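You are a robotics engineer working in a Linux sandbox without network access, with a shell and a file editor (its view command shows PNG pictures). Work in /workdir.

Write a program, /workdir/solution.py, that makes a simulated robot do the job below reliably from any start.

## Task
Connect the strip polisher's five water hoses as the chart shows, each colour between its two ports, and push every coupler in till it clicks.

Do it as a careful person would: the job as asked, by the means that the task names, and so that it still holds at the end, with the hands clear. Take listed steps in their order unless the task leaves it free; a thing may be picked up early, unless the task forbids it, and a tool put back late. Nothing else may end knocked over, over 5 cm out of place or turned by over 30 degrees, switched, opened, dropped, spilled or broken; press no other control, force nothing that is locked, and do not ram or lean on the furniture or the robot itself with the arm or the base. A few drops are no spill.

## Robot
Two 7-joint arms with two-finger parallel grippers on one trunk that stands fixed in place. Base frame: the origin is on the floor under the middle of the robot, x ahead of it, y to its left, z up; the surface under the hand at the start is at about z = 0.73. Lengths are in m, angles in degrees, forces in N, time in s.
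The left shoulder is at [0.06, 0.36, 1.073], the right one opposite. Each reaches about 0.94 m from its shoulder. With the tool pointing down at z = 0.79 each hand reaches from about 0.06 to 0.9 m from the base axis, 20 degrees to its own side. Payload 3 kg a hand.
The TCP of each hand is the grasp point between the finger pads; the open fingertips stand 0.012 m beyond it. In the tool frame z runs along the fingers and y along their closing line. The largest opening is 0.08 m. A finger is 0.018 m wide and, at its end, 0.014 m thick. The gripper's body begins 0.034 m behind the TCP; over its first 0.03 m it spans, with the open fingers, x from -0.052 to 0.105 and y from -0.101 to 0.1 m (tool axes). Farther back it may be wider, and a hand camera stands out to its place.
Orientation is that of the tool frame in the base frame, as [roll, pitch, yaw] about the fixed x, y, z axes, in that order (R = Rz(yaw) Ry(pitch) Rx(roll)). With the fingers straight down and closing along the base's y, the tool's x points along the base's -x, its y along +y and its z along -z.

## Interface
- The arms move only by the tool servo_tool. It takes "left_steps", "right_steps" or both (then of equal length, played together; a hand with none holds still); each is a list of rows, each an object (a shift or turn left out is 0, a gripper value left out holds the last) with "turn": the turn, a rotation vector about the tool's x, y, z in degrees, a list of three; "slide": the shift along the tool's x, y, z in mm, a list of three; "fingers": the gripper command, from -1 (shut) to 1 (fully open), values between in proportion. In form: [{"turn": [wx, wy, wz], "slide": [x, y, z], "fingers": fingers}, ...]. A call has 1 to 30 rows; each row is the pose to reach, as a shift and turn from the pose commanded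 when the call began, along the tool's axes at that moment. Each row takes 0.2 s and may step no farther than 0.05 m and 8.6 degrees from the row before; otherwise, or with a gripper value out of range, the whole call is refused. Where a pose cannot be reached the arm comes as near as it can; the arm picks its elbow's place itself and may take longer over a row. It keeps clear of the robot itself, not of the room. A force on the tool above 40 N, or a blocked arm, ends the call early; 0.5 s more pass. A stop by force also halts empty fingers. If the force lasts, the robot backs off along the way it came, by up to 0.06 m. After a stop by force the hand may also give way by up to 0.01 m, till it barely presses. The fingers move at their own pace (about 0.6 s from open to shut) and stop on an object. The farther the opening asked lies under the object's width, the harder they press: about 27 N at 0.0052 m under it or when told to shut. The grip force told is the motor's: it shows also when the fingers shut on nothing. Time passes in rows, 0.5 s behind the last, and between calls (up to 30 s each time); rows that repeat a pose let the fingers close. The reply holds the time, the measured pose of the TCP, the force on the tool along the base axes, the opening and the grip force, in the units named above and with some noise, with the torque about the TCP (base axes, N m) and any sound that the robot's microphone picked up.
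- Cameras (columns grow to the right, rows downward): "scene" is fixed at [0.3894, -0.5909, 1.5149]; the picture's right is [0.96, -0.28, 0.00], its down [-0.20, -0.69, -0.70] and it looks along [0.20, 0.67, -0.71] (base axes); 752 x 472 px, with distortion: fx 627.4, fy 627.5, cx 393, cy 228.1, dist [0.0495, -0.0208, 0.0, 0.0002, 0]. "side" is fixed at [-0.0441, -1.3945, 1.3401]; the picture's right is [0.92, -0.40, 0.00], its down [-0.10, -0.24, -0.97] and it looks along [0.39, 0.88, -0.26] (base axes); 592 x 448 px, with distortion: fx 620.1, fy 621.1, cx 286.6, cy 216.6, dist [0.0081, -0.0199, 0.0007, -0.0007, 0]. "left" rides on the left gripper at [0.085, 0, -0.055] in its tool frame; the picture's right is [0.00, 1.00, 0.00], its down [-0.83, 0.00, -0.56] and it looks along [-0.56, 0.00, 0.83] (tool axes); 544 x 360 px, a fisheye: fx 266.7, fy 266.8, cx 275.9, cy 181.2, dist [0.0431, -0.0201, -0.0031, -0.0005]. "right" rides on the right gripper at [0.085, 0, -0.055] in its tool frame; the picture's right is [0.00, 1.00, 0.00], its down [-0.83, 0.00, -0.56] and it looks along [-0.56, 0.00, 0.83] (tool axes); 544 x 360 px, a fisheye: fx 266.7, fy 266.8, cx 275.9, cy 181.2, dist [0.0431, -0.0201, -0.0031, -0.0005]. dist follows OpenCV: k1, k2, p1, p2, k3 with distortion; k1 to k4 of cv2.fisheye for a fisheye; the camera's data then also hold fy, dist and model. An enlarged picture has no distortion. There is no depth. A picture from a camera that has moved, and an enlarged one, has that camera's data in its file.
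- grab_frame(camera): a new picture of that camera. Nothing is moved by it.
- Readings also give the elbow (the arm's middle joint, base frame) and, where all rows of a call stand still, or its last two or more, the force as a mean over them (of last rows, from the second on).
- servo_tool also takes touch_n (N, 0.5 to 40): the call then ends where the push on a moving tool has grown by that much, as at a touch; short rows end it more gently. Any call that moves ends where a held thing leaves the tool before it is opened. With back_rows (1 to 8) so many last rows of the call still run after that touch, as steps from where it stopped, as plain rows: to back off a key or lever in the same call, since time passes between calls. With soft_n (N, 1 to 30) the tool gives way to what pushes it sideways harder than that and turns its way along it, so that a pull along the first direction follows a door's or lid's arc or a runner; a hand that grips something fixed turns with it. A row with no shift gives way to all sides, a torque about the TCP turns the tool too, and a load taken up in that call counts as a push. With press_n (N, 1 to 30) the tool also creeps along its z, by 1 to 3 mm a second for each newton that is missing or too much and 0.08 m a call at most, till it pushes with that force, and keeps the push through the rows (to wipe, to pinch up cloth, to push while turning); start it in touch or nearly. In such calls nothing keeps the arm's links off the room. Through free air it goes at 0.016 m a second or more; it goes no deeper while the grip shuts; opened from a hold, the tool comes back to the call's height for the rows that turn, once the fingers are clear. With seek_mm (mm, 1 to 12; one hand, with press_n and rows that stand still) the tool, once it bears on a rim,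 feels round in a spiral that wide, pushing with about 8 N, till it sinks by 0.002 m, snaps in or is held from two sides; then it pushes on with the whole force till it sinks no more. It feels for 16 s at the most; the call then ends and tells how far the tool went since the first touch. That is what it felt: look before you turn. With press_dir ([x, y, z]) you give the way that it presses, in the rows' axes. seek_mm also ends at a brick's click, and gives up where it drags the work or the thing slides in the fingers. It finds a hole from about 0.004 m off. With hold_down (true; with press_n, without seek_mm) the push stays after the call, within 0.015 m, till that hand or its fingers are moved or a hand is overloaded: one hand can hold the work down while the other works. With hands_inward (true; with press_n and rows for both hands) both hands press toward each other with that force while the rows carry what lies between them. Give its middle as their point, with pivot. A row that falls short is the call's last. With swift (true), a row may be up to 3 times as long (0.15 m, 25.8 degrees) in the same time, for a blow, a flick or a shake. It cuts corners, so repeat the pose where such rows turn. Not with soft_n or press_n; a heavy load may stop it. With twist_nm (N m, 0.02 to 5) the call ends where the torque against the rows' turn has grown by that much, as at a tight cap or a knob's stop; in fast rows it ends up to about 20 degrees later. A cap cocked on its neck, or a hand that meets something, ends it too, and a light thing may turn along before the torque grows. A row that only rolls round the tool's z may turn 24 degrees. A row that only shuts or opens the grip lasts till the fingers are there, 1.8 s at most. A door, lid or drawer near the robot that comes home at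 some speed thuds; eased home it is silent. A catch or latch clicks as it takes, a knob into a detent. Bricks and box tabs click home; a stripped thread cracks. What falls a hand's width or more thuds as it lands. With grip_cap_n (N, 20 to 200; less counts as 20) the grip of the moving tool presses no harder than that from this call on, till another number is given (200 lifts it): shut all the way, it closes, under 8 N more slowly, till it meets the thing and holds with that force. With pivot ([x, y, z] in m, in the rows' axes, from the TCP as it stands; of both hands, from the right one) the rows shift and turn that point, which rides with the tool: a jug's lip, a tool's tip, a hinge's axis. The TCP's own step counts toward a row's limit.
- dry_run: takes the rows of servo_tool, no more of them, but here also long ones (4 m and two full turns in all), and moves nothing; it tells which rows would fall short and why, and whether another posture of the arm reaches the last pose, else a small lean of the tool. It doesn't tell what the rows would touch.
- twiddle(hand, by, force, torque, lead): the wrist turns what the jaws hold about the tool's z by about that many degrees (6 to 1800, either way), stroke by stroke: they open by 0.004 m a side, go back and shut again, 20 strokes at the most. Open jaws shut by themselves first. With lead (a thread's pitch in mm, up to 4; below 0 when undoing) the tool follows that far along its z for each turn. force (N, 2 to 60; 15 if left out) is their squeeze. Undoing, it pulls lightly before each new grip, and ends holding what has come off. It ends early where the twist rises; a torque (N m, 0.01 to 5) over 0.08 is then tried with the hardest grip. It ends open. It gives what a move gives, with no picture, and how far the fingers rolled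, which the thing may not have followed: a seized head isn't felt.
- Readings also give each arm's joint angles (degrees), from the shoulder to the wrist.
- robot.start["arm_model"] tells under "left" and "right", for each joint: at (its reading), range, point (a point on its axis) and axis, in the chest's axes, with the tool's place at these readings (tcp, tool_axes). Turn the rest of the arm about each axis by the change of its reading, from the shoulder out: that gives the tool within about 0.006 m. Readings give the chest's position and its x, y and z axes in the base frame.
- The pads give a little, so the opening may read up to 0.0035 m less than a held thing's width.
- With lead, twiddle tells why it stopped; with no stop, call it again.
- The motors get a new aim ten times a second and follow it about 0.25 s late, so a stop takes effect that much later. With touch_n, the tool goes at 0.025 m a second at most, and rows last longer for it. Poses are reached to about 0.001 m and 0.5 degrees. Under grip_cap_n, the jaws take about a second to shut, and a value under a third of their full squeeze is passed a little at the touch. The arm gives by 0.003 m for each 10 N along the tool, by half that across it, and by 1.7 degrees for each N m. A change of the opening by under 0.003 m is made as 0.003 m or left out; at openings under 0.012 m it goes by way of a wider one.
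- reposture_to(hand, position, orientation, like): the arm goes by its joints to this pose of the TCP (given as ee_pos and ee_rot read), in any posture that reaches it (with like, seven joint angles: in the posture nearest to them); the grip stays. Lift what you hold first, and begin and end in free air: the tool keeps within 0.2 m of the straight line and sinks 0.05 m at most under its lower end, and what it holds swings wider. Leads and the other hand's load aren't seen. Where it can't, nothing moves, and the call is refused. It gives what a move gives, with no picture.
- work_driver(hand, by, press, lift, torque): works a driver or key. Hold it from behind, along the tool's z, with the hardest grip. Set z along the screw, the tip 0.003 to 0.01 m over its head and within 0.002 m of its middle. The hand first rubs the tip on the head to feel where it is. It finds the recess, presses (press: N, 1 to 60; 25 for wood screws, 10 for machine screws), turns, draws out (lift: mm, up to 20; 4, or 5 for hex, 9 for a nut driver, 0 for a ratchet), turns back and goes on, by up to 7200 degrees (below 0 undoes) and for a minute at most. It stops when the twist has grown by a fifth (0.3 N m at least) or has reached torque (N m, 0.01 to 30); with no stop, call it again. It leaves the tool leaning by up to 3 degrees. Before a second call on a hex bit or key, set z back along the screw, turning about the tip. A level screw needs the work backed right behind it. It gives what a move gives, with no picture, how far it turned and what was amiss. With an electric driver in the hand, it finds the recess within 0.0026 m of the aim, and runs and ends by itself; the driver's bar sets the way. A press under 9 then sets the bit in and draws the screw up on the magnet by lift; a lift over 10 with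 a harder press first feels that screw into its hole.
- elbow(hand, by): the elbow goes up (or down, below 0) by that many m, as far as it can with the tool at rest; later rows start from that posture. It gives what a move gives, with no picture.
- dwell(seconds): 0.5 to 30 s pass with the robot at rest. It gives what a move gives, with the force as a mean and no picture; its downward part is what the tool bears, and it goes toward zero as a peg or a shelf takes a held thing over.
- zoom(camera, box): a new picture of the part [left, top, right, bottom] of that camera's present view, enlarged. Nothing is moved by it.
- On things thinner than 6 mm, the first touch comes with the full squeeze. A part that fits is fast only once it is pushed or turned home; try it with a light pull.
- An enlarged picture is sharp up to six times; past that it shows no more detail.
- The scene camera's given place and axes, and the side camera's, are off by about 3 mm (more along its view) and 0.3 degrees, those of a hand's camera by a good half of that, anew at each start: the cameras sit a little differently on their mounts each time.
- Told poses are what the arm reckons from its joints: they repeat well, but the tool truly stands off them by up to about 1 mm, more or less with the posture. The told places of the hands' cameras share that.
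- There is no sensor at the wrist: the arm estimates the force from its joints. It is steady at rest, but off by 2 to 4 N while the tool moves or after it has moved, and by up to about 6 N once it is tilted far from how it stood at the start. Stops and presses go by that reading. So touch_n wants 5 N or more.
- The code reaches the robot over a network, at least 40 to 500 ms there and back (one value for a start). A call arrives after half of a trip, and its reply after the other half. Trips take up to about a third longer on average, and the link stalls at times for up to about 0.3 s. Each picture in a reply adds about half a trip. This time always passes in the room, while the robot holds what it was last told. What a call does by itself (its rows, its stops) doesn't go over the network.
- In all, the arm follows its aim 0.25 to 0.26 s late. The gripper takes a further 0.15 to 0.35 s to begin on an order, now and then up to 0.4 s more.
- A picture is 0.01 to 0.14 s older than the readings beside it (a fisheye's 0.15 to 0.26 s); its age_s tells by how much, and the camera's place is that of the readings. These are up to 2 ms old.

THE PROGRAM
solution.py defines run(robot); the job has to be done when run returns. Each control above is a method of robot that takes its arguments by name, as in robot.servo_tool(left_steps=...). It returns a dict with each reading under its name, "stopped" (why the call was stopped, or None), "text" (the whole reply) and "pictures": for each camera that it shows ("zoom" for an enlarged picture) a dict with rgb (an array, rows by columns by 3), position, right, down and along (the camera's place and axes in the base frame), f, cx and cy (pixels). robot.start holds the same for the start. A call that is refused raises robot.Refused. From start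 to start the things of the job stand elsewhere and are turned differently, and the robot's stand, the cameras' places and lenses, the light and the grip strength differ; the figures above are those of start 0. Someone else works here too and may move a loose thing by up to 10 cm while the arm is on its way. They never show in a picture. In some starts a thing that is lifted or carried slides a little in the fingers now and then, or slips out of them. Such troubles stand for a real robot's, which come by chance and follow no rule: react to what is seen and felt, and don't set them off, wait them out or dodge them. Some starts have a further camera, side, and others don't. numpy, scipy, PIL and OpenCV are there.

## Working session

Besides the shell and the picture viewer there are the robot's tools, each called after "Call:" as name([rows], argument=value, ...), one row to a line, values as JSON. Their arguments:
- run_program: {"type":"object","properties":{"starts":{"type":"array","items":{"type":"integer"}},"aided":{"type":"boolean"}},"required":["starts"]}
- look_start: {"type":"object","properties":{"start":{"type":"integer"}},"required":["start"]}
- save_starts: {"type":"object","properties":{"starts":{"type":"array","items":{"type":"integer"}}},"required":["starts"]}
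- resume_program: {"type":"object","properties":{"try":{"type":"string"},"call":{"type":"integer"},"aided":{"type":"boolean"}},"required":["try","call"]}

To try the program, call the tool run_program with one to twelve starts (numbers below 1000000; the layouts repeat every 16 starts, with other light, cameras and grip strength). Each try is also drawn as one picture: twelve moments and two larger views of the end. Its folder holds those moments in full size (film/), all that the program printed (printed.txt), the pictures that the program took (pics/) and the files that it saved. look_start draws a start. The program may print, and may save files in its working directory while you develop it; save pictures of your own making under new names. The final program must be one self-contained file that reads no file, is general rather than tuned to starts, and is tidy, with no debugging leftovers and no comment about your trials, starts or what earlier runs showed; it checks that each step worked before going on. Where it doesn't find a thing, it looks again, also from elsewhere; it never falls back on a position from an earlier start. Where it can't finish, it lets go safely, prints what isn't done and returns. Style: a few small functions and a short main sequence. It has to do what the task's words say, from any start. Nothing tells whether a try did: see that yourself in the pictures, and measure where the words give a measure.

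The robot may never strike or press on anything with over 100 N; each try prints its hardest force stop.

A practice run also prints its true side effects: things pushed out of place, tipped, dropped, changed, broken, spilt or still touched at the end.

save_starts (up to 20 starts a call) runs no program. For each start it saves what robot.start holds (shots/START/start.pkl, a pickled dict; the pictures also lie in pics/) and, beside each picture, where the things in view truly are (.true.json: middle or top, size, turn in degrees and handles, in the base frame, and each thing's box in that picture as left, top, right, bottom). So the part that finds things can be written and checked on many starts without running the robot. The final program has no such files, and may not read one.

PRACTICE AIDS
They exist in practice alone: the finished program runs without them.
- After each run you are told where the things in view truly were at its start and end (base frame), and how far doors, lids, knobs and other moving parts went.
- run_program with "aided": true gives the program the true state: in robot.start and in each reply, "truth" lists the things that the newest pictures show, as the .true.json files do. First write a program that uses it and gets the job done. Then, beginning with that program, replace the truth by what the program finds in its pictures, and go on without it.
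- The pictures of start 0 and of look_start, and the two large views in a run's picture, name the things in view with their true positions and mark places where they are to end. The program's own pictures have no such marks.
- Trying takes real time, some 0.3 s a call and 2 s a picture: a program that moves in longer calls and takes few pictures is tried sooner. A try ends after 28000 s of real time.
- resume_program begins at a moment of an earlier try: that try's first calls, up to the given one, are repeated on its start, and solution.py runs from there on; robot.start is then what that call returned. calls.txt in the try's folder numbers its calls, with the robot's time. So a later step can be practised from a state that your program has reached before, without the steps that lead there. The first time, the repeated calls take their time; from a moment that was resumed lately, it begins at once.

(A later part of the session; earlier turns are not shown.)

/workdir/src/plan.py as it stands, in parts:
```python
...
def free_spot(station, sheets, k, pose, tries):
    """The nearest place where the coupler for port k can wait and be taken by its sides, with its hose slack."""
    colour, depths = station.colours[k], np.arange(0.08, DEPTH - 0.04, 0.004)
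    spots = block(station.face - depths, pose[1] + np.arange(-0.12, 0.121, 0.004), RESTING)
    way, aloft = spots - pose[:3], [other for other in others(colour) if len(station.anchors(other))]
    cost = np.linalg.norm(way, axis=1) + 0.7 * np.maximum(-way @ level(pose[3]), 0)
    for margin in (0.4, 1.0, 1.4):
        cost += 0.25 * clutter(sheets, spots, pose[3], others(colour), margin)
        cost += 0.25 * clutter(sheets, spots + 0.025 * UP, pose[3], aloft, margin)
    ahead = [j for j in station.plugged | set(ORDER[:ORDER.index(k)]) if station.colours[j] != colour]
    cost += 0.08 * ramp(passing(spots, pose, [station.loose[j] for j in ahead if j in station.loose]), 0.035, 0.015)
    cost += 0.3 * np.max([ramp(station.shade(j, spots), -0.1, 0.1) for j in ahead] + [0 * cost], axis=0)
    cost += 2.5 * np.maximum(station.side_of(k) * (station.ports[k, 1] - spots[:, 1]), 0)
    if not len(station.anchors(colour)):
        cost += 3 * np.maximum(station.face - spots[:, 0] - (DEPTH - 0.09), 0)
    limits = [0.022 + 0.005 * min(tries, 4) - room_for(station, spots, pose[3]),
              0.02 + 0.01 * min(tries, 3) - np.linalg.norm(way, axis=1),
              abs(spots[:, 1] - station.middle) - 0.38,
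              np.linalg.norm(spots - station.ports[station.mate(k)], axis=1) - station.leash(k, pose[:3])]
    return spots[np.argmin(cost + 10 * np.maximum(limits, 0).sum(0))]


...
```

```bash
cd /workdir && sed -i 's/cost += 0.08 \* ramp(passing/cost += 0.05 * ramp(passing/' src/plan.py && cat build.sh && sh build.sh && cat src/motion.py src/job.py
```

```text
cd /workdir; cat src/motion.py src/vision.py src/couplers.py src/station.py src/plan.py src/job.py > core.py
if [ "$1" = final ]; then cp core.py solution.py; else cat core.py src/dbg.py > solution.py; fi
python -c "import solution"
"""Connects the strip polisher's five water hoses as its chart shows.

Lengths are in m and angles in degrees. A heading is a level direction, counted from the base's x toward its y.
A coupler's pose is the middle of its sleeve, its heading and its pitch. Ports are numbered from the left.
"""
from collections import Counter, namedtuple
from itertools import product

import cv2
import numpy as np
from scipy.ndimage import gaussian_filter1d
from scipy.optimize import least_squares
from scipy.spatial.transform import Rotation

UP = np.array([0.0, 0.0, 1.0])
BENCH, DEPTH = 0.73, 0.29  # the bench's height, and its depth in front of the ports
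RESTING, CARRY, OVERHEAD = BENCH + 0.008, BENCH + 0.08, BENCH + 0.18
HUES = {'red': 0, 'yellow': 45, 'green': 133, 'blue': 222}
COLOURS = [*HUES, 'black']
ROUNDS = 60
SEAT = 0.0145  # from a port to the middle of the sleeve that sits home in it

# The grip across a coupler's sleeve: its tilt and opening, its place from the sleeve's middle, and the held width.
SIDE_TILT, SIDE_OPENING, BEHIND, ABOVE, SLEEVE = 35, 0.024, 0.007, 0.0075, (0.0125, 0.0175)
Grip = namedtuple('Grip', 'place heading tilt inward opening widths')


def level(heading):
    return np.array([np.cos(np.radians(heading)), np.sin(np.radians(heading)), 0.0])


def heading_of(way):
    return np.degrees(np.arctan2(way[1], way[0]))


def others(colour):
    return [other for other in COLOURS if other != colour]


def wrap(angle):
    return (angle + 180) % 360 - 180


def tool_turn(heading, tilt):
    """The camera side faces the heading and the fingers lean that way by the tilt."""
    return Rotation.from_euler('ZY', [heading + 180, 180 + tilt], degrees=True)


# Moving the arms

class Arm:
    """One arm, moved by place, heading and tilt. Heading 180 is the untwisted wrist."""

    def __init__(self, robot, side):
        self.robot, self.side = robot, side
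        self.out = 1 if side == 'left' else -1
        self.mount, self.grey, self.heard = np.zeros(6), None, ''
        self.read(robot.start, 180)

    def read(self, reply, heading):
        self.heard += ''.join(line for line in reply['text'].split('\n') if line.startswith('heard'))
        self.place = np.array(reply[self.side + '_ee_pos'])
        self.turn = Rotation.from_euler('xyz', reply[self.side + '_ee_rot'], degrees=True)
        self.force = np.array(reply[self.side + '_force'])
        self.opening = reply[self.side + '_opening']
        _, across, along = self.turn.as_matrix().T
        self.heading = heading + wrap(np.degrees(np.arctan2(across[0], -across[1])) - heading)
        self.tilt = np.degrees(np.arctan2(along @ level(self.heading), -along[2]))

    def row(self, stance, lean=(0, 0, 0)):
        """The row that leads to a stance: a place, a heading and a tilt."""
        turn = tool_turn(*stance[3:]) * Rotation.from_rotvec(lean, degrees=True)
        return {'slide': (self.turn.inv().apply(stance[:3] - self.place) * 1000).tolist(),
                'turn': (self.turn.inv() * turn).as_rotvec(degrees=True).tolist()}

    def spare_reach(self, places, heading, tilt):
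        """How much farther the arm could stretch with the tool at these places."""
        wrists = places - 0.207 * tool_turn(heading, tilt).apply([0, 0, 1])
        return 0.785 - np.linalg.norm(wrists - [0.06, 0.36 * self.out, 1.073], axis=-1)

    def move(self, place=None, heading=None, tilt=None, opening=None, step=0.04, hold=0, **options):
        """Goes there in a straight line; tells whether it got there without a stop."""
        goal = np.r_[self.place if place is None else place,
                     self.heading if heading is None else heading,
                     self.tilt if tilt is None else tilt]
        while True:
            start = np.r_[self.place, self.heading, self.tilt]
            way = goal - start
            lean = (tool_turn(*start[3:]).inv() * self.turn).as_rotvec(degrees=True)
            count = int(max(np.linalg.norm(way[:3]) / step, (np.hypot(*way[3:]) + np.linalg.norm(lean)) / 8)) + 1
            shares = list(np.arange(1, count + 1) / count)
            shares = shares[:20] if count > 22 else shares + [1.0] * hold
            fingers = {} if opening is None else {'fingers': opening / 0.04 - 1}
            rows = [{**self.row(start + share * way, (1 - share) * lean), **fingers} for share in shares]
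            reply = self.robot.servo_tool(**{self.side + '_steps': rows}, **options)
            self.read(reply, start[3] + shares[-1] * way[3] * (0.5 if reply['stopped'] else 1))
            if reply['stopped'] or shares[-1] == 1 or 'out of reach' in reply['text']:
                return not reply['stopped'] and np.linalg.norm(self.place - goal[:3]) < 0.006

    def hover(self, target, height):
        """Holds the camera over a target, leaning back where the arm would be stretched."""
        for tilt in (10, 0, -10):
            place = target + Rotation.from_euler('y', tilt - 10, degrees=True).apply(height * UP)
            if self.spare_reach(place, 180, tilt) > 0:
                break
        self.move(place, 180, tilt, SIDE_OPENING, hold=3)

    def rock(self, turn, pivot, **options):
        """Turns the tool about a point and back again; both are given along the base's axes."""
        rows = [{'turn': (share * self.turn.inv().apply(turn)).tolist()} for share in (0.3, 0.6, 1, 1, 1, 0.5, 0)]
        pivot = self.turn.inv().apply(pivot).tolist()
        self.read(self.robot.servo_tool(**{self.side + '_steps': rows}, pivot=pivot, **options), self.heading)

    def straighten(self, place, tilt):
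        """Goes through free air to an untwisted posture with the elbow up; where no way is found, from elsewhere."""
        orientation = tool_turn(180, tilt).as_euler('xyz', degrees=True).tolist()
        for _ in range(6):
            try:
                return self.read(self.robot.reposture_to(hand=self.side, position=list(place), orientation=orientation,
                                                         like=[0, 15, 0, 120, 0, 70, 0]), 180)
            except self.robot.Refused:
                self.move(0.7 * self.place + 0.3 * np.array(place) + 0.02 * UP, 0.85 * self.heading + 0.15 * 180)


# Handling hoses and couplers

def holds(arm, widths=SLEEVE):
    return widths[0] < arm.opening < widths[1]


def let_go(arm, opening):
    """Opens the fingers and goes up; a hose that has caught on them is given slack, so that it drops off."""
    arm.move(opening=opening, hold=2)
    arm.move(arm.place - arm.turn.apply([0, 0, 0.025]) + 0.03 * UP, touch_n=10)
    for _ in range(4):
        if arm.move([*arm.place[:2], OVERHEAD], opening=0.07, touch_n=10):
            return
        arm.move(arm.place + 0.025 * level(heading_of(arm.force)), touch_n=10)
    arm.move([*arm.place[:2], OVERHEAD], step=0.01)


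def take(arm, grip):
    """Lowers the open fingers till they touch, and shuts them; tells whether they hold what was meant."""
    above = grip.place - 0.05 * grip.inward
    if (arm.move([*above[:2], OVERHEAD], grip.heading, grip.tilt, grip.opening) and arm.move(above, step=0.025)
            and arm.move(grip.place - 0.022 * grip.inward, grip.heading, grip.tilt, step=0.01)):
        arm.move(grip.place + 0.003 * grip.inward, step=0.002, touch_n=6)
        if (grip.place - arm.place) @ grip.inward > 0.0025:  # the hand gives way after a touch
            arm.move(grip.place, step=0.001, touch_n=6)
        arm.move(arm.place - 0.0007 * grip.inward)
        low_enough = (grip.place - arm.place) @ grip.inward < 0.0085
        if low_enough and any(arm.move(opening=0, hold=3) for _ in range(2)) and holds(arm, grip.widths):
            return True
    let_go(arm, grip.opening)
    return False


def carry(arm, place, heading=None, tilt=None):
    """Moves what is held, and goes back a little where a hose snags; tells whether it got there."""
    start = np.r_[arm.place, arm.heading, arm.tilt]
    if arm.move(place, heading, tilt, touch_n=12):
        return True
    back = start - np.r_[arm.place, arm.heading, arm.tilt]
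    back *= 0.025 / max(np.linalg.norm(back[:3]), 0.025)
    arm.move(arm.place + back[:3], arm.heading + back[3], arm.tilt + back[4], step=0.01)
    return False


def set_down(arm, height):
    arm.move([*arm.place[:2], height - 0.002], step=0.003, touch_n=6)
    arm.move(arm.place + 0.001 * UP)
    let_go(arm, max(arm.opening + 0.013, SIDE_OPENING))


def drag(arm, grip, way, lift, turn=0):
    """Takes hold and moves a little above the bench, or higher if it snags there; tells whether it all went well."""
    if not take(arm, grip):
        return False
    goal = arm.place + way
    for height in (lift, lift + 0.05):
        climb = np.r_[(arm.place + (0.1 + 2 * lift) * (goal - arm.place))[:2], goal[2] + height]
        if arrived := carry(arm, climb) and carry(arm, goal + height * UP, grip.heading + turn):
            break
    held = holds(arm, grip.widths)
    set_down(arm, goal[2])
    return arrived and held


def fetch(arm, station, sheets, k, pose, covered, tries):
    """Moves the coupler for port k to a free spot, by another grip after each that failed.

    One that has sprung back from there is lifted onto the hoses that it leans against.
    """
    colour, spot = station.colours[k], free_spot(station, sheets, k, pose, tries)
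    neck, way = pose[:3] - 0.04 * axis_of(pose), spot - pose[:3]
    hose = best_hose_grip(station, sheets, colour, lambda place: np.linalg.norm(place - neck), 0.1 + 0.05 * tries)
    lift, across = 0.012 if covered > 35 else 0.025, level(pose[3] + 90)
    start, last_way = station.drags.get(k, (pose[:3], 0 * way))
    if np.linalg.norm(pose[:3] - start) < 0.4 * abs(last_way @ across):
        way, lift = -0.02 * np.sign(last_way @ across) * across, 0.03
    options = [(end_grip(station, sheets, colour, pose), way, lift),
               (hose, hose and (pull_goal(station, colour, hose.place, pose, spot) - hose.place) * [1, 1, 0], 0.012),
               (side_grip(arm, station, k, pose), way, 0.008)]
    options = [option for option in options if option[0]]
    if options:
        grip, way, lift = options[station.failures[k] % len(options)]
        if drag(arm, grip, way, lift, pull_turn(station, grip, pose, way) if grip is hose else 0):
            station.drags[k] = pose[:3], way
        else:
            station.failures[k] += 1
            station.misses.append(grip.place)


def sweep(arm, station, k, grip):
    """Brings up a hose that hangs over the edge: the shut fingers push it along the bench, and it slides round them."""
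    side, low = station.side_of(k), BENCH + 0.015
    start = np.array([station.face - DEPTH + 0.025, grip.place[1] - 0.055 * side, low])
    if arm.move([*start[:2], OVERHEAD], 180, 0, 0) and arm.move(start + 0.03 * UP, step=0.025):
        arm.move(start, step=0.002, touch_n=6)
        arm.move([station.face - 0.19, station.ports[k, 1] + 0.06 * side, low], touch_n=8)
    arm.move(arm.place - [0.01, 0.025 * side, 0])
    let_go(arm, 0)


def haul(arm, station, k, grip):
    """Pinches a hose whose free end is hidden, and swings that end out onto the open bench."""
    side, port = station.side_of(k), station.ports[station.mate(k)]
    away = grip.heading + (180 if level(grip.heading) @ (grip.place - port) < 0 else 0)
    radius = 0.9 * np.linalg.norm((grip.place - port)[:2])
    out = min(0.22, 0.7 * radius)
    goal = np.r_[station.face - out, port[1] + side * np.sqrt(radius ** 2 - out ** 2), grip.place[2]]
    if not drag(arm, grip, goal - grip.place, 0.015, np.clip(wrap(180 - 90 * side - away), -90, 90)):
        station.misses.append(grip.place)


def push(arm, seek=None, turn=None):
    """Presses the held coupler toward the ports, while it feels round for the hole or rocks about its tip."""
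    press = {'press_n': 25, 'press_dir': arm.turn.inv().apply([1, 0, 0]).tolist()}
    if turn:
        arm.rock(turn, [0.026, 0, -0.008], **press)
    else:
        arm.move(seek_mm=seek, **press)


def ease_off(arm):
    arm.move(arm.place + np.clip(arm.force * [0.0003, 0.0001, 0.0001], -0.008, 0.001))


def push_home(arm, aim):
    """Feels the held coupler into the port that lies ahead of the aim and rocks it in; tells whether it clicked."""
    clicks = arm.heard.count('snap')
    arm.move(aim - [0.018, 0, 0], touch_n=6)
    for seek, pitch in ((8, 5), (12, 8)):
        for turn in (None, [0, -pitch, 0], [0, pitch, 0], [0, 0, 4], [0, 0, -4]):
            if arm.heard.count('snap') == clicks and holds(arm) and np.linalg.norm((arm.place - aim)[1:]) < 0.01:
                push(arm, seek, turn)
    ease_off(arm)
    return arm.heard.count('snap') > clicks


def push_again(arm, station, k, gap):
    """Takes the coupler that stands out of port k by this gap, and pushes it in."""
    arm.straighten(lookout(arm, station), 15)
    grip = side_grip(arm, station, k, np.r_[station.ports[k] - [SEAT + gap, 0, 0], 0, 0])
    if grip and arm.move([station.face - 0.16, grip.place[1], OVERHEAD], grip.heading, grip.tilt) and take(arm, grip):
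        for pitch in (-3, 3):
            push(arm, turn=[0, pitch, 0])
        ease_off(arm)
        let_go(arm, SIDE_OPENING + 0.002)


def plug(arm, station, k, grip, spot):
    """Carries a coupler to port k and pushes it home, or else lays it at the spot; tells whether it was lifted."""
    if not take(arm, grip):
        return False
    aim = station.ports[k] + (ABOVE + (grip.place - arm.place) @ grip.inward) * UP
    front, final = np.array([station.face - 0.125, aim[1], CARRY]), 180 - 180 * station.side_of(k)
    sideways = np.clip(grip.heading, final - 50, final + 50)
    lifted = carry(arm, np.r_[(arm.place + 0.1 * (front - arm.place))[:2], CARRY - 0.01])
    if lifted and carry(arm, front, sideways, SIDE_TILT) and carry(arm, front + [0.05, 0, 0], final):
        if carry(arm, aim - [0.05, 0, 0], final, SIDE_TILT) and holds(arm) and push_home(arm, aim):
            station.plugged.add(k)
        elif holds(arm):
            arm.move([front[0] + 0.05, *arm.place[1:]], step=0.01)
            carry(arm, front, sideways, SIDE_TILT)
    if k in station.plugged or not holds(arm):
        let_go(arm, SIDE_OPENING + 0.002)
    else:
        carry(arm, spot + 0.045 * UP, grip.heading)
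        set_down(arm, spot[2] + 0.008)
    return lifted


# The job

def work_on(arm, station, sheets, k, pose, tries, due):
    """Plugs a coupler that is due and can be taken by its sides, else frees it; tells whether it was found."""
    pose, covered = inspect(arm, station.colours[k], pose)
    clear = pose is not None and covered <= (80, 35, np.inf)[tries % 3]
    grip = due and clear and side_grip(arm, station, k, pose)
    if grip:
        if plug(arm, station, k, grip, free_spot(station, sheets, k, pose, tries)):
            return True
        pose, covered = inspect(arm, station.colours[k], pose)
    if pose is not None:
        fetch(arm, station, sheets, k, pose, covered, tries)
    return pose is not None


def arm_for(arms, station, k):
    """A hose's right end is for the right arm, whose wrist turns that way, unless the port is too far for it."""
    reaches = arms[1].spare_reach(station.ports[k] - [0.015, 0, 0], 0, SIDE_TILT) > 0
    return arms[1] if station.side_of(k) < 0 and reaches else arms[0]


def take_turn(arms, station, arm, task, *details):
    """Parks the other arm, lets this one do the task and brings it back to its lookout."""
    park(arms[arm is arms[0]])
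    outcome = task(arm, station, *details)
    arm.move([station.face - 0.17, arm.place[1], OVERHEAD + 0.02])
    arm.straighten(lookout(arm, station), 15)
    return outcome


def hinders(station, k, j, pose):
    """Whether the coupler for port j would be fenced in, or be pushed off the bench, if port k were plugged now."""
    if j == station.mate(k):
        return station.face - pose[0] > DEPTH - 0.06
    return ORDER.index(j) > ORDER.index(k) and station.shade(k, pose[:3]) > 0


def next_step(arms, station, turn, tries):
    """Looks over the bench and does one thing toward the next port: clears its way, frees its coupler or plugs it."""
    sheets, station.loose = survey(arms, station, turn)
    loose = station.loose
    due = [k for k in ORDER if k not in station.plugged and (k in loose or station.mate(k) in station.plugged)]
    if not due:
        return
    k = min(due, key=lambda k: ORDER.index(k) + 1.5 * max(tries[k] - 5, 0))
    in_way = [j for j, pose in loose.items() if tries[k, j] < 3 and hinders(station, k, j, pose)]
    if in_way and k in loose:
        j = min(in_way, key=lambda j: loose[j][0])
        take_turn(arms, station, arm_near(arms, loose[j]), work_on, sheets, j, loose[j], tries[k, j], False)
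        tries[k, j] += 1
        return
    tries[k] += 1
    if k in loose:
        pose, plugger = loose[k], arm_for(arms, station, k)
        arm = plugger if plugger.spare_reach(pose[:3], pose[3], SIDE_TILT) > 0 else arm_near(arms, pose)
        if take_turn(arms, station, arm, work_on, sheets, k, pose, tries[k] - 1, arm is plugger):
            return
    tries[k, 'unseen'] += 1
    grip = tries[k, 'unseen'] % 2 == 0 and station.mate(k) in station.plugged and outer_grip(station, sheets, k)
    if grip:
        task = sweep if station.face - grip.place[0] > DEPTH - 0.06 else haul
        take_turn(arms, station, arm_near(arms, grip.place), task, k, grip)


def check_seats(arms, station):
    """Pushes in again the couplers that stand out; one that is gone, or is out past its catch, counts as unplugged."""
    gaps = seat_gaps(arms, station)
    for allowed in (0.0011, 0.0015, 0.0015):
        if proud := [k for k in gaps if gaps[k] > allowed]:
            for k in proud:
                take_turn(arms, station, arm_for(arms, station, k), push_again, k, gaps[k])
            gaps = seat_gaps(arms, station)
    station.plugged = {k for k in gaps if gaps[k] < 0.004}


def connect(arms, station):
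    """Works till all couplers are seen to sit home, and looks at them again whenever one is heard to pop out."""
    tries, pops = Counter(), 0
    for turn in range(ROUNDS):
        next_step(arms, station, turn, tries)
        heard = sum(arm.heard.count('pop') for arm in arms)
        if not station.unplugged() or heard > pops:
            check_seats(arms, station)
        pops = heard
        if not station.unplugged():
            return


def report(station):
    if station is None:
        print('Not done: the ports or the chart could not be made out, so no hose is connected.')
        return
    for k in station.unplugged():
        print(f'Not done: the {station.colours[k]} hose is not plugged into port {k + 1}, counted from the left.')


def run(robot):
    arms, station = [Arm(robot, 'left'), Arm(robot, 'right')], None
    try:
        station = find_station(arms)
        if station:
            connect(arms, station)
    except robot.Refused as refusal:
        print('Stopped, because the robot refused a move:', refusal)
        for arm in arms:
            if arm.place[2] < OVERHEAD - 0.01:
                let_go(arm, SIDE_OPENING)
    for arm in arms:
        park(arm)
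    report(station)
```

```bash
cd /workdir && cat src/plan.py src/station.py; cat tmp/mkres.py; cat src/dbg.py; cat cl.sh
```

```text
# Looking over the bench

def lookout(arm, station):
    return np.array([station.face - 0.135, station.middle + 0.19 * arm.out, BENCH + 0.25])


def arm_near(arms, place):
    return arms[0] if place[1] > 0.05 else arms[1]


def loose_ends(station, sheets, colour):
    """The poses of a hose's unplugged couplers, each under the port that it is to go to."""
    free, poses = station.free(colour), []
    fits = [fit for sheet in sheets if free for fit in find_couplers(sheet, colour)]
    for pose, score in sorted(fits, key=lambda fit: -fit[1]):
        enough = 0.75 if station.face - pose[0] < DEPTH - 0.005 else 0.95
        if score > enough and all(np.linalg.norm(pose[:3] - other[:3]) > 0.025 for other in poses):
            poses.append(pose)
    poses = poses[:len(free)]
    leftness = [pose[1] + 0.2 * axis_of(pose)[1] for pose in poses]
    divide = np.mean(leftness if len(poses) == 2 else station.ports[station.pair(colour), 1])
    return {free[0] if left > divide else free[-1]: pose for left, pose in zip(leftness, poses)}


def look_down(arm, station, y):
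    """The sheet of the bench as it is seen from above at this y."""
    arm.move(lookout(arm, station) * [1, 0, 1] + [0, y, 0], 180, 15, SIDE_OPENING, hold=3)
    return Sheet(View(arm), [station.face - DEPTH - 0.045, y - 0.28, RESTING],
                 [station.face + 0.008, y + 0.28, RESTING], 0.001)


def survey(arms, station, turn):
    """Looks over the bench with both hands, each turn from a new place; gives the sheets and the loose couplers."""
    sheets = [look_down(arm, station, lookout(arm, station)[1] + 0.03 * np.sin(2 * turn)) for arm in arms]
    return sheets, {k: pose for colour in COLOURS for k, pose in loose_ends(station, sheets, colour).items()}


def cover(sheets, colour, pose):
    """How much of another hose is in the space where the fingers would come down."""
    room = block(np.linspace(-0.025, 0.008, 12), np.linspace(-0.019, 0.019, 14), np.linspace(0.01, 0.05, 11))
    points = (pose[:3] + room @ [level(pose[3]), level(pose[3] + 90), UP])[None]
    return max((np.minimum(*(sheet.sample(sheet.layers[other], points) for sheet in sheets)) > 0.6).sum()
               for other in others(colour))


def inspect(arm, colour, pose):
    """Looks closely from two sides; gives the coupler's pose, or None, and how much other hose covers it."""
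    sheets, middle, around = [], np.r_[pose[:2], RESTING], np.array([0.07, 0.07, 0])
    for side in (1, -1):
        arm.hover(middle + 0.045 * side * level(pose[3] % 180 + 90), OVERHEAD - RESTING)
        sheets.append(Sheet(View(arm, [176, 45, 376, 245]), middle - around, middle + around, 0.0005))
    fits = [fit_coupler(sheets, colour, pose + [0, 0, up, flip, 0], [0.004, 0.004, 0.005, 6, 8])
            for up in (-0.012, 0, 0.015) for flip in (0, 180)]
    pose, score = max(fits, key=lambda fit: fit[1])
    pose[4] *= ramp(abs(pose[2] - RESTING), 0.001, 0.005)
    return (pose if score > 0.9 else None), cover(sheets, colour, pose)


def look_at_seat(arm, station, k):
    """Looks down on port k, if need be from several sides; gives its coupler's gap, or None if it isn't there."""
    port, colour = station.ports[k], station.colours[k]
    poses = np.array([[port[0] - SEAT - gap, *port[1:], 0, 0] for gap in np.arange(-0.003, 0.011, 0.0005)])
    for aside in (0, 0.04, -0.04):
        arm.hover(port + [-0.01, aside, 0], 0.15)
        sheet = Sheet(View(arm, [176, 45, 376, 245]), port - [0.08, 0.05, 0], port + [0.02, 0.05, 0], 0.0005)
        if likeness(sheet, colour, poses).max() > 0.5:
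            return seat_gap(sheet, colour, port)
    return None


def seat_gaps(arms, station):
    """How far the couplers stand out of the plugged ports; those that have come out altogether are left out."""
    gaps = {}
    for arm, idle in (arms, arms[::-1]):
        park(idle)
        arm.straighten(lookout(arm, station), 15)
        ports = [k for k in sorted(station.plugged) if arm is arm_near(arms, station.ports[k])]
        gaps.update({k: look_at_seat(arm, station, k) for k in ports})
        arm.move([station.face - 0.12, arm.place[1], OVERHEAD + 0.05])
    return {k: gap for k, gap in gaps.items() if gap is not None}


# Choosing grips and places

def clutter(sheets, places, heading, colours, margin):
    """How much of these hoses lies where the fingers come down beside each of the places."""
    points = places[:, None] + margin * FOOTPRINT @ [level(heading), level(heading + 90)]
    layers = [sheet.sample(sheet.layers[colour], points) for sheet in sheets for colour in colours]
    return np.max([*layers, np.zeros(points.shape[:2])], axis=0).mean(-1)


def room_for(station, places, heading):
    return station.clearance(places - BEHIND * level(heading) + 0.008 * UP, heading, SIDE_TILT)


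def passing(spots, pose, couplers):
    """How near a hose, drawn from its coupler's pose to each of the spots, would come to these other hose ends."""
    trails = spots + np.linspace(0, 0.6, 13)[:, None, None] * (pose[:3] - 0.2 * axis_of(pose) - spots)
    places = [other[:3] - back * axis_of(other) for other in couplers for back in np.arange(0, 0.13, 0.025)]
    return np.min([np.linalg.norm(trails - place, axis=-1).min(0) for place in places], axis=0, initial=1)


def free_spot(station, sheets, k, pose, tries):
    """The nearest place where the coupler for port k can wait and be taken by its sides, with its hose slack."""
    colour, depths = station.colours[k], np.arange(0.08, DEPTH - 0.04, 0.004)
    spots = block(station.face - depths, pose[1] + np.arange(-0.12, 0.121, 0.004), RESTING)
    way, aloft = spots - pose[:3], [other for other in others(colour) if len(station.anchors(other))]
    cost = np.linalg.norm(way, axis=1) + 0.7 * np.maximum(-way @ level(pose[3]), 0)
    for margin in (0.4, 1.0, 1.4):
        cost += 0.25 * clutter(sheets, spots, pose[3], others(colour), margin)
        cost += 0.25 * clutter(sheets, spots + 0.025 * UP, pose[3], aloft, margin)
    ahead = [j for j in station.plugged | set(ORDER[:ORDER.index(k)]) if station.colours[j] != colour]
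    cost += 0.05 * ramp(passing(spots, pose, [station.loose[j] for j in ahead if j in station.loose]), 0.035, 0.015)
    cost += 0.3 * np.max([ramp(station.shade(j, spots), -0.1, 0.1) for j in ahead] + [0 * cost], axis=0)
    cost += 2.5 * np.maximum(station.side_of(k) * (station.ports[k, 1] - spots[:, 1]), 0)
    if not len(station.anchors(colour)):
        cost += 3 * np.maximum(station.face - spots[:, 0] - (DEPTH - 0.09), 0)
    limits = [0.022 + 0.005 * min(tries, 4) - room_for(station, spots, pose[3]),
              0.02 + 0.01 * min(tries, 3) - np.linalg.norm(way, axis=1),
              abs(spots[:, 1] - station.middle) - 0.38,
              np.linalg.norm(spots - station.ports[station.mate(k)], axis=1) - station.leash(k, pose[:3])]
    return spots[np.argmin(cost + 10 * np.maximum(limits, 0).sum(0))]


def pull_goal(station, colour, place, pose, spot):
    """Where to take a pinched hose, so that its coupler follows to the spot and isn't shoved at the ports."""
    ahead, depths = pose[:3] - place, np.arange(0.08, DEPTH - 0.05, 0.005)
    goals = block(station.face - depths, place[1] + np.arange(-0.15, 0.15, 0.005), RESTING)
    cost = np.linalg.norm(goals - spot + 1.2 * ahead, axis=1) + 0.5 * np.maximum(station.face - 0.2 - goals[:, 0], 0)
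    limits = [np.linalg.norm(goals - port, axis=1) - np.linalg.norm(place - port) for port in station.anchors(colour)]
    limits.append((goals - place) @ ahead * max(ahead[0], 0) / (ahead @ ahead))
    return goals[np.argmin(cost + 10 * np.maximum(limits, 0).sum(0))]


def pull_turn(station, grip, pose, way):
    """The turn that keeps a pinch in line with its hose, as far as there is room; a bent hose hooks on a finger."""
    ahead = level(grip.heading) * np.sign(level(grip.heading) @ (pose[:3] - grip.place))
    turn = np.clip(wrap(heading_of(0.2 * ahead + way) - heading_of(ahead)), -70, 70)
    return next((share * turn for share in (1, 0.7, 0.4)
                 if station.clearance(grip.place + way, grip.heading + share * turn, grip.tilt) > 0.01), 0)


def hose_runs(sheet, station, colour):
    """Gives, heading by heading, the places where a hose runs that way on the bench and may be pinched."""
    layer = sheet.layers[colour]
    places = sheet.points[::2, ::2][layer[::2, ::2] > 0.7]
    good = (station.face - places[:, 0] < DEPTH - 0.02) & (abs(places[:, 1] - station.middle) < 0.36)
    good &= abs(places[:, 1] - sheet.eye[1]) < 0.23
    for shunned, gap in [(port, 0.16) for port in station.anchors(colour)] + [(miss, 0.02) for miss in station.misses]:
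        good &= np.linalg.norm(places - shunned, axis=1) > gap
    for heading in range(90, 270, 10) if good.any() else ():
        core, flanks = (sheet.sample(layer, places[good, None] + part @ [level(heading), level(heading + 90)]).mean(1)
                        for part in (HOSE_CORE, HOSE_FLANKS))
        yield heading, places[good][(core > 0.8) & (flanks < 0.1)]


def hose_grips(station, sheets, colour):
    """All pinches of a hose that the hand has room for, square to the hose or askew."""
    for sheet, skew in product(sheets, (0, 20, 40)):
        for along, places in hose_runs(sheet, station, colour):
            heading, tilt = along + np.clip(180 - along, -skew, skew), -skew / 4
            if len(places):
                crowd = sum(clutter([sheet], places, heading + turn, others(colour), margin)
                            for turn in (0, 180) for margin in (0.45, 0.75 + skew / 100, 1.1 + skew / 100))
                places = places[(crowd < 0.12) & (station.clearance(places + 0.005 * UP, heading, tilt) > 0.004)]
            for place in places:
                yield Grip(np.r_[place[:2], BENCH + 0.0125], heading, tilt, -UP,
                           SIDE_OPENING + 0.0004 * skew, (0.003, 0.01 + 0.0002 * skew))


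def best_hose_grip(station, sheets, colour, distance, limit=np.inf):
    """The pinch with the least distance, by a measure of the caller's, or None; pinches askew count as farther."""
    grips = [(distance(grip.place) + 1.5 * (grip.opening - SIDE_OPENING), grip)
             for grip in hose_grips(station, sheets, colour)]
    return min([(limit, None), *grips], key=lambda pair: pair[0])[1]


def outer_grip(station, sheets, k):
    """The pinch of the hose for port k that is farthest from its plugged end, or None."""
    port = station.ports[station.mate(k)]
    return best_hose_grip(station, sheets, station.colours[k], lambda place: -np.linalg.norm(place - port))


def end_grip(station, sheets, colour, pose):
    """A pinch of the sleeve's two ends, which needs no room beside it, or None."""
    skew = wrap(2 * (pose[3] - 90)) / 2
    places = pose[:3] + np.outer((0, 0.004, -0.004), level(pose[3] + 90))
    crowd = sum(clutter(sheets, places, pose[3] + turn, others(colour), margin)
                for turn in (90, 270) for margin in (0.8, 1.2))
    place = places[np.argmin(crowd - [0.1, 0, 0])]
    for slip, tilt in [*product([0], (-10, -20, -27, -32, -37)), *product([10], (-10, -20))]:
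        heading = 180 + skew - np.clip(skew, -slip, slip)
        inward = tool_turn(heading, tilt).apply([0, 0, 1])
        if station.clearance(place - 0.017 * inward, heading, tilt) > 0.006 and pose[2] > BENCH:
            return Grip(place - 0.0165 * inward, heading, tilt, inward, 0.036, (0.024, 0.032))
    return None


def side_grip(arm, station, k, pose):
    """A grip across the sleeve, or None; its heading is counted so that the wrist untwists the hose on the way."""
    reaches = arm.spare_reach(pose[:3], pose[3], SIDE_TILT) >= 0
    if not reaches or room_for(station, pose[:3], pose[3]) < 0.005 or pose[2] < BENCH:
        return None
    side, axis = station.side_of(k), axis_of(pose)
    heading = 180 - 180 * side + side * ((side * pose[3] + 60) % 360 - 60)
    inward = np.cross(level(heading + 90), axis)
    return Grip(pose[:3] - BEHIND * axis - ABOVE * inward, heading, SIDE_TILT + pose[4], inward, SIDE_OPENING, SLEEVE)


# The ports and the chart

def block(xs, ys, zs):
    return np.array(np.meshgrid(xs, ys, zs)).reshape(3, -1).T


# The hand in its tool frame: body, back block and camera.
HAND = np.concatenate([block([-0.016, 0.016], np.linspace(-0.101, 0.101, 15), [-0.034]),
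                       block([-0.024, 0.024], [-0.101, 0.101], [-0.09]),
                       block([-0.052, -0.03], [-0.018, 0, 0.018], [-0.043, -0.083]),
                       block([0.093], [-0.012, 0.012], [-0.047]), block([0.112], [-0.012, 0.012], [-0.071])])

# The order of the ports: the hoses that end up lowest come first.
ORDER = (8, 9, 1, 2, 4, 3, 7, 5, 6, 0)


class Station:
    """The row of ports, from left to right, with the colour that each takes and those that are plugged."""

    def __init__(self, ports, colours):
        self.ports, self.colours, self.plugged = ports, colours, set()
        self.loose, self.failures, self.misses, self.drags = {}, Counter(), [], {}
        self.face, self.middle = np.median(ports[:, 0]), (ports[0, 1] + ports[-1, 1]) / 2

    def pair(self, colour):
        return [k for k, wanted in enumerate(self.colours) if wanted == colour]

    def free(self, colour):
        return [k for k in self.pair(colour) if k not in self.plugged]

    def unplugged(self):
        return [k for k in range(len(self.ports)) if k not in self.plugged]

    def mate(self, k):
        return sum(self.pair(self.colours[k])) - k

    def anchors(self, colour):
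        return self.ports[[k for k in self.pair(colour) if k in self.plugged]]

    def leash(self, k, place):
        """How far from its plugged end the hose for port k may be drawn by a point that now lies at the place."""
        port = self.ports[self.mate(k)]
        if self.mate(k) not in self.plugged:
            return np.inf
        return max(np.linalg.norm(place - port) + 0.005, np.linalg.norm(self.ports[k] - port) + 0.08)

    def side_of(self, k):
        """1 for the left port of its hose, -1 for the right one."""
        return 1 if k == self.pair(self.colours[k])[0] else -1

    def shade(self, k, places):
        """Above 0 at places that the hose from port k hangs over or fences in."""
        near, far = self.ports[[k, self.mate(k)], 1]
        if self.mate(k) not in self.plugged and ORDER.index(self.mate(k)) > ORDER.index(k):
            far = np.clip(far, near - 0.08, near + 0.08)
        aside, out = places[..., 1] - (near + far) / 2, self.face - places[..., 0]
        loop = 1 - ((aside / (abs(near - far) / 2 + 0.04)) ** 4 + (out / 0.19) ** 4) ** 0.25
        return np.maximum(loop, np.minimum(1 - out / 0.07, 1 - abs(places[..., 1] - near) / 0.12))

    def clearance(self, places, heading, tilt):
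        """How far the hand at each of these places stays from the housings and the plugged couplers."""
        x, y, z = np.moveaxis(np.array(places)[..., None, :] + tool_turn(heading, tilt).apply(HAND), -1, 0)
        gaps = np.maximum(self.face - x, z - BENCH - 0.13)
        for port in self.ports[list(self.plugged)]:
            outside = [self.face - 0.045 - x, abs(y - port[1]) - 0.008, z - port[2] - 0.008]
            gaps = np.minimum(gaps, np.max(outside, axis=0))
        return gaps.min(-1)


def park(arm):
    arm.straighten([0.38, 0.08 + 0.53 * arm.out, BENCH + 0.3], 0)


def find_ports(arms):
    """Looks at the ports from afar, then from three sides with each hand, which also calibrates its camera."""
    left, views = arms[0], []
    stances = (0.15, 0.08, 0.19, 25, -20), (0.15, 0.26, 0.19, -25, -20), (0.09, 0.18, 0.22, 0, 10)
    park(arms[1])
    for aside in (0, 0.05, -0.05, 0.1, -0.1):
        left.move([0.52, 0.15 + aside, BENCH + 0.29], 180, -15, hold=3)
        views += [View(left, [50, 60, 290, 300]), View(left, [260, 60, 500, 300])]
        rough = np.array([at_port_height(view, ring) for view in views for ring in find_rings(view, 0.73)])
        if len(rough) < 4:
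            continue
        face, middle = np.median(rough[:, 0]), (rough[:, 1].min() + rough[:, 1].max() + aside) / 2
        for arm in arms:
            for back, out, up, turn, tilt in stances:
                arm.move([face - back, middle + out * arm.out, BENCH + up], 180 + turn * arm.out, tilt, hold=3)
                views.append(View(arm, [120, 20, 430, 300]))
            park(arm)
        ports, mounts = adjust_ports([(view, ring) for view in views for ring in find_rings(view, face)],
                                     [arm.side for arm in arms])
        ports = ports[abs(ports[:, 0] - np.median(ports[:, 0])) < 0.005]
        if len(ports) == 2 * len(COLOURS):
            for arm, mount in zip(arms, mounts):
                arm.mount = mount
            return ports
    return None


def find_chart(arm, ports):
    face, middle = np.median(ports[:, 0]), (ports[0, 1] + ports[-1, 1]) / 2
    for back, aside, up in ((0.16, 0, 0.42), (0.2, 0.04, 0.4), (0.13, -0.04, 0.44), (0.22, 0, 0.36)):
        arm.move([face - back, middle + aside, BENCH + up], 180, -32, hold=3)
        colours = read_chart(View(arm, [130, 75, 420, 355]), face)
        if colours:
            return colours
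    return None


def find_station(arms):
    ports = find_ports(arms)
    colours = None if ports is None else find_chart(arms[0], ports)
    return colours and Station(ports, colours)
# mkres.py RUN plugged : solution.py that resumes with the station of that run
import sys,pickle,subprocess
exec(open('/workdir/tmp/off.py').read())
run,pl=sys.argv[1],sys.argv[2]
st=station_of(run); V=load(run)
m={v.side:(v.mount.tolist(),v.grey.tolist()) for v in V}
subprocess.run('sh build.sh',shell=True,cwd='/workdir')
open('/workdir/solution.py','a').write(f'''
def find_station(arms):
    st=Station(np.array({st.ports.tolist()}),{st.colours}); st.plugged={{{pl}}}
    for a in arms: a.mount,a.grey=map(np.array,{m}[a.side])
    say('PORTS',(st.face,st.ports[:,1].round(3),st.ports[:,2].round(3))); say('CHART')
    return st
ROUNDS={sys.argv[3]}
''')


# ---- debug ----
import pickle, time, traceback, functools
np.set_printoptions(precision=4,suppress=True,linewidth=220)
def say(*a):
    with open('log.txt','a') as f: print(*a,file=f)
NOW=[0]; TAG=['']; TRUTH=[None]; CALLS=[0]
_read=Arm.read
def read(self,reply,heading):
    self.reply=reply; NOW[0]=reply['t']; _read(self,reply,heading)
Arm.read=read
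_move=Arm.move
def move(a,place=None,heading=None,tilt=None,opening=None,**o):
    goal=np.r_[a.place if place is None else place, a.heading if heading is None else heading, a.tilt if tilt is None else tilt]
    ok=_move(a,place,heading,tilt,opening,**o); r=a.reply
    extra=[l[:200] for l in r['text'].split('\n') if not l.startswith(('left_','right_','chest','t:','stopped')) and 'joints allow' not in l]
    say('      ',a.side[0],'#%d'%CALLS[0],r['t'],goal[:3].round(3),goal[3:].round(0),'err',((a.place-goal[:3])*1000).round(1),round(a.heading-goal[3],1),round(a.tilt-goal[4],1),'F',a.force,'w',a.opening,'q',np.round(r[a.side+'_joint angles']).astype(int),*[k for k in o if k not in('step','hold','press_dir')],(r['stopped'] or '')[:90],*extra)
    if TAG[0]=='let_go' and r['stopped']: say('  CAUGHT')
    if 'out of reach' in r['text'] and np.linalg.norm(a.place-goal[:3])>.004 and not r['stopped'] and 'press_n' not in o: say('  SHORT'+a.side[0])
    return ok
Arm.move=move
_vinit=View.__init__
def vinit(v,arm,box=None):
    _vinit(v,arm,box)
    with open('views.pkl','ab') as f: pickle.dump(dict(tag=TAG[0],data=v.data,side=v.side,mount=arm.mount.copy(),grey=v.grey,place=arm.place,turn=arm.turn.as_quat(),t=NOW[0],truth=TRUTH[0]),f)
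View.__init__=vinit
def true_poses(col):
    T=TRUTH[0]
    if not T: return []
    T=T['things'] if isinstance(T,dict) else T
    hose=[t for t in T if t['name']==col+' hose']; out=[]
    for t in T:
        if t['name']==col+' coupler':
            c=np.array(t['centre'])
            if hose:
                e=min((np.array(k) for k in hose[0]['corners']),key=lambda k:abs(np.linalg.norm(k-c)-.0225)); ax=(c-e)/np.linalg.norm(c-e)
                out.append(np.r_[c-.0025*ax,np.degrees(np.arctan2(ax[1],ax[0])),90-t['tilt']])
            else: out.append(np.r_[c,0,90-t['tilt']])
    return out
def terr(col,pose):
    P=true_poses(col)
    if not P or pose is None: return ''
    p=min(P,key=lambda p:np.linalg.norm(p[:3]-pose[:3])); e=(pose-p)[:3]*1000
    return f'ERR along {e@level(p[3]):.1f} lat {e@level(p[3]+90):.1f} z {e[2]:.1f} h {wrap(pose[3]-p[3]):.0f} truepitch {p[4]:.0f}' if np.abs(e).max()>2.5 or abs(wrap(pose[3]-p[3]))>6 else ''
ST=[None]; C0=[0]
def fp(p): return 'None' if p is None else f'(d{ST[0].face-p[0]:.3f} y{p[1]:.3f} z{p[2]:.3f}'+(f' h{p[3]%360:.0f} p{p[4]:.0f})' if len(p)>3 else ')')
def trace(name,after=None,before=None):
    f=globals()[name]
    def g(*a,**k):
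        old=TAG[0]; TAG[0]=name
        if before: before(*a,**k)
        r=f(*a,**k); TAG[0]=old
        if after: after(r,*a,**k)
        return r
    globals()[name]=g
trace('find_ports',lambda r,arms:say('PORTS',None if r is None else (np.median(r[:,0]).round(4),r[:,1].round(3),r[:,2].round(3))))
trace('find_chart',lambda r,*a:say('CHART',r))
trace('survey',lambda r,arms,st,turn:say(f'SURVEY {turn} #{CALLS[0]} t{NOW[0]} plugged {sorted(st.plugged)}',' '.join(f'{k}{st.colours[k][:3]}{fp(p)}' for k,p in r[1].items())),lambda arms,st,turn:ST.__setitem__(0,st))
SC=[0]; COV=[0]
def _fit(r,*a): SC[0]=max(SC[0],r[1])
_fc=fit_coupler
def fit_coupler(*a):
    r=_fc(*a); SC[0]=max(SC[0],r[1]); return r
trace('cover',lambda r,*a:COV.__setitem__(0,r))
def _insp(r,arm,col,pose):
    r,cov=r
    say('  I',arm.side[0],col,fp(r) if r is not None else 'NONE at'+fp(pose),f's{SC[0]:.2f}' if SC[0]<1.1 else '','' if r is None else f'r{room_for(ST[0],r[:3],r[3])*1000:.0f}'+(f' COV{COV[0]}' if cov>35 else ''),terr(col,r))
trace('inspect',_insp,lambda *a:SC.__setitem__(0,0))
trace('seat_gaps',lambda r,arms,st:say('  SEAT',sorted(st.plugged-set(r)) or '',*[f'{k}:{g*1000:.1f}' for k,g in r.items() if g>.0008]))
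trace('push_again',None,lambda arm,st,k,g:say('  AGAIN',k))
trace('carry',lambda r,arm,*a:r or say('  SNAG' if arm.opening>.003 else '  LOST',fp(arm.place)))
trace('work_on',None,lambda arm,st,sh,k,pose,tries,aside:aside or say('  ASIDE'))
trace('let_go')
def kind(g): return 'S' if g.widths==SLEEVE else 'E' if g.widths[0]>.02 else 'H'
trace('drag',lambda r,arm,g,way,*a:say('  D' if r else '  Dfail',f'{-way[0]*1000:.0f},{way[1]*1000:.0f}'))
trace('haul',None,lambda arm,st,k,pose:say('  HAUL',st.colours[k]))
trace('sweep',None,lambda arm,st,k,g:say('  SWEEP',st.colours[k],fp(g.place)))
SH=[0]
def _take(r,arm,g):
    k=kind(g); say('  '+k+(fp(np.r_[g.place-.0045*UP,g.heading,0])+(f' k{-4*g.tilt:.0f}' if g.tilt else '') if k=='H' else '')+(' no' if not r else f'{(ABOVE+(g.place-arm.place)@g.inward)*1000:.0f}' if k=='S' else ''))
trace('take',_take)
trace('push_home',lambda r,arm,aim,*a:say('  PUSH',r,*((arm.place-aim)*1000).round().astype(int)[:1 if r else 3],'n%d'%(CALLS[0]-C0[0]-2)),lambda *a:C0.__setitem__(0,CALLS[0]))
_rock=Arm.rock
def rock(a,turn,*b,**o):
    _rock(a,turn,*b,**o); say('       rock',turn,a.place,a.force,a.opening,a.reply['stopped'])
Arm.rock=rock
_run=run
def run(robot):
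    class Spy:
        Refused=robot.Refused; start=robot.start
        def __getattr__(s,n):
            def call(**k):
                try: r=getattr(robot,n)(**k); CALLS[0]+=1
                except robot.Refused as e: say('  REFUSED',n,str(e)[:150]); CALLS[0]+=1; raise
                if n in('zoom','grab_frame'): TRUTH[0]=r.get('truth')
                for l in r.get('text','').split('\n'):
                    if l.startswith('heard') and l!='heard: snap': say('  '+l.upper()[7:],NOW[0])
                if 'passed its limit' in (r.get('stopped') or ''): say('  FORCE#%d'%CALLS[0])
                return r
            return call
    try: _run(Spy())
    except Exception: say(traceback.format_exc()); print(traceback.format_exc()[-400:])
    say('END',NOW[0],ST[0] and sorted(ST[0].plugged)); print('END',NOW[0],ST[0] and len(ST[0].plugged))
for r in "$@"; do printf "== $r"; grep -v '^       \|^PORTS\|^CHART' /workdir/runs/$r/log.txt | sed -E 's/^(SURVEY [0-9]+) #.*/\1/; s/ p-?[01]\)/)/g; s/ z0\.7(3[5-9]|4[01])//g; s/([ dy(])0\./\1/g; s/([dyz])(-?)0\./\1\2/g; s/True/ok/g; s/^  I [lr] / /; s/ r[0-9]{2,3}//; s/PUSH ok -(1[7-9]|2[0-3]) n/OK/; s/SIDES /S/; s/yellow/yel/; s/black/blk/; s/green/grn/; s/[()]//g' | awk '{ if ($1=="SURVEY") printf "\n%s",$2; else printf " %s",$0 } END {print ""}' | sed -E 's/ +/ /g' | cut -c1-260; done
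```

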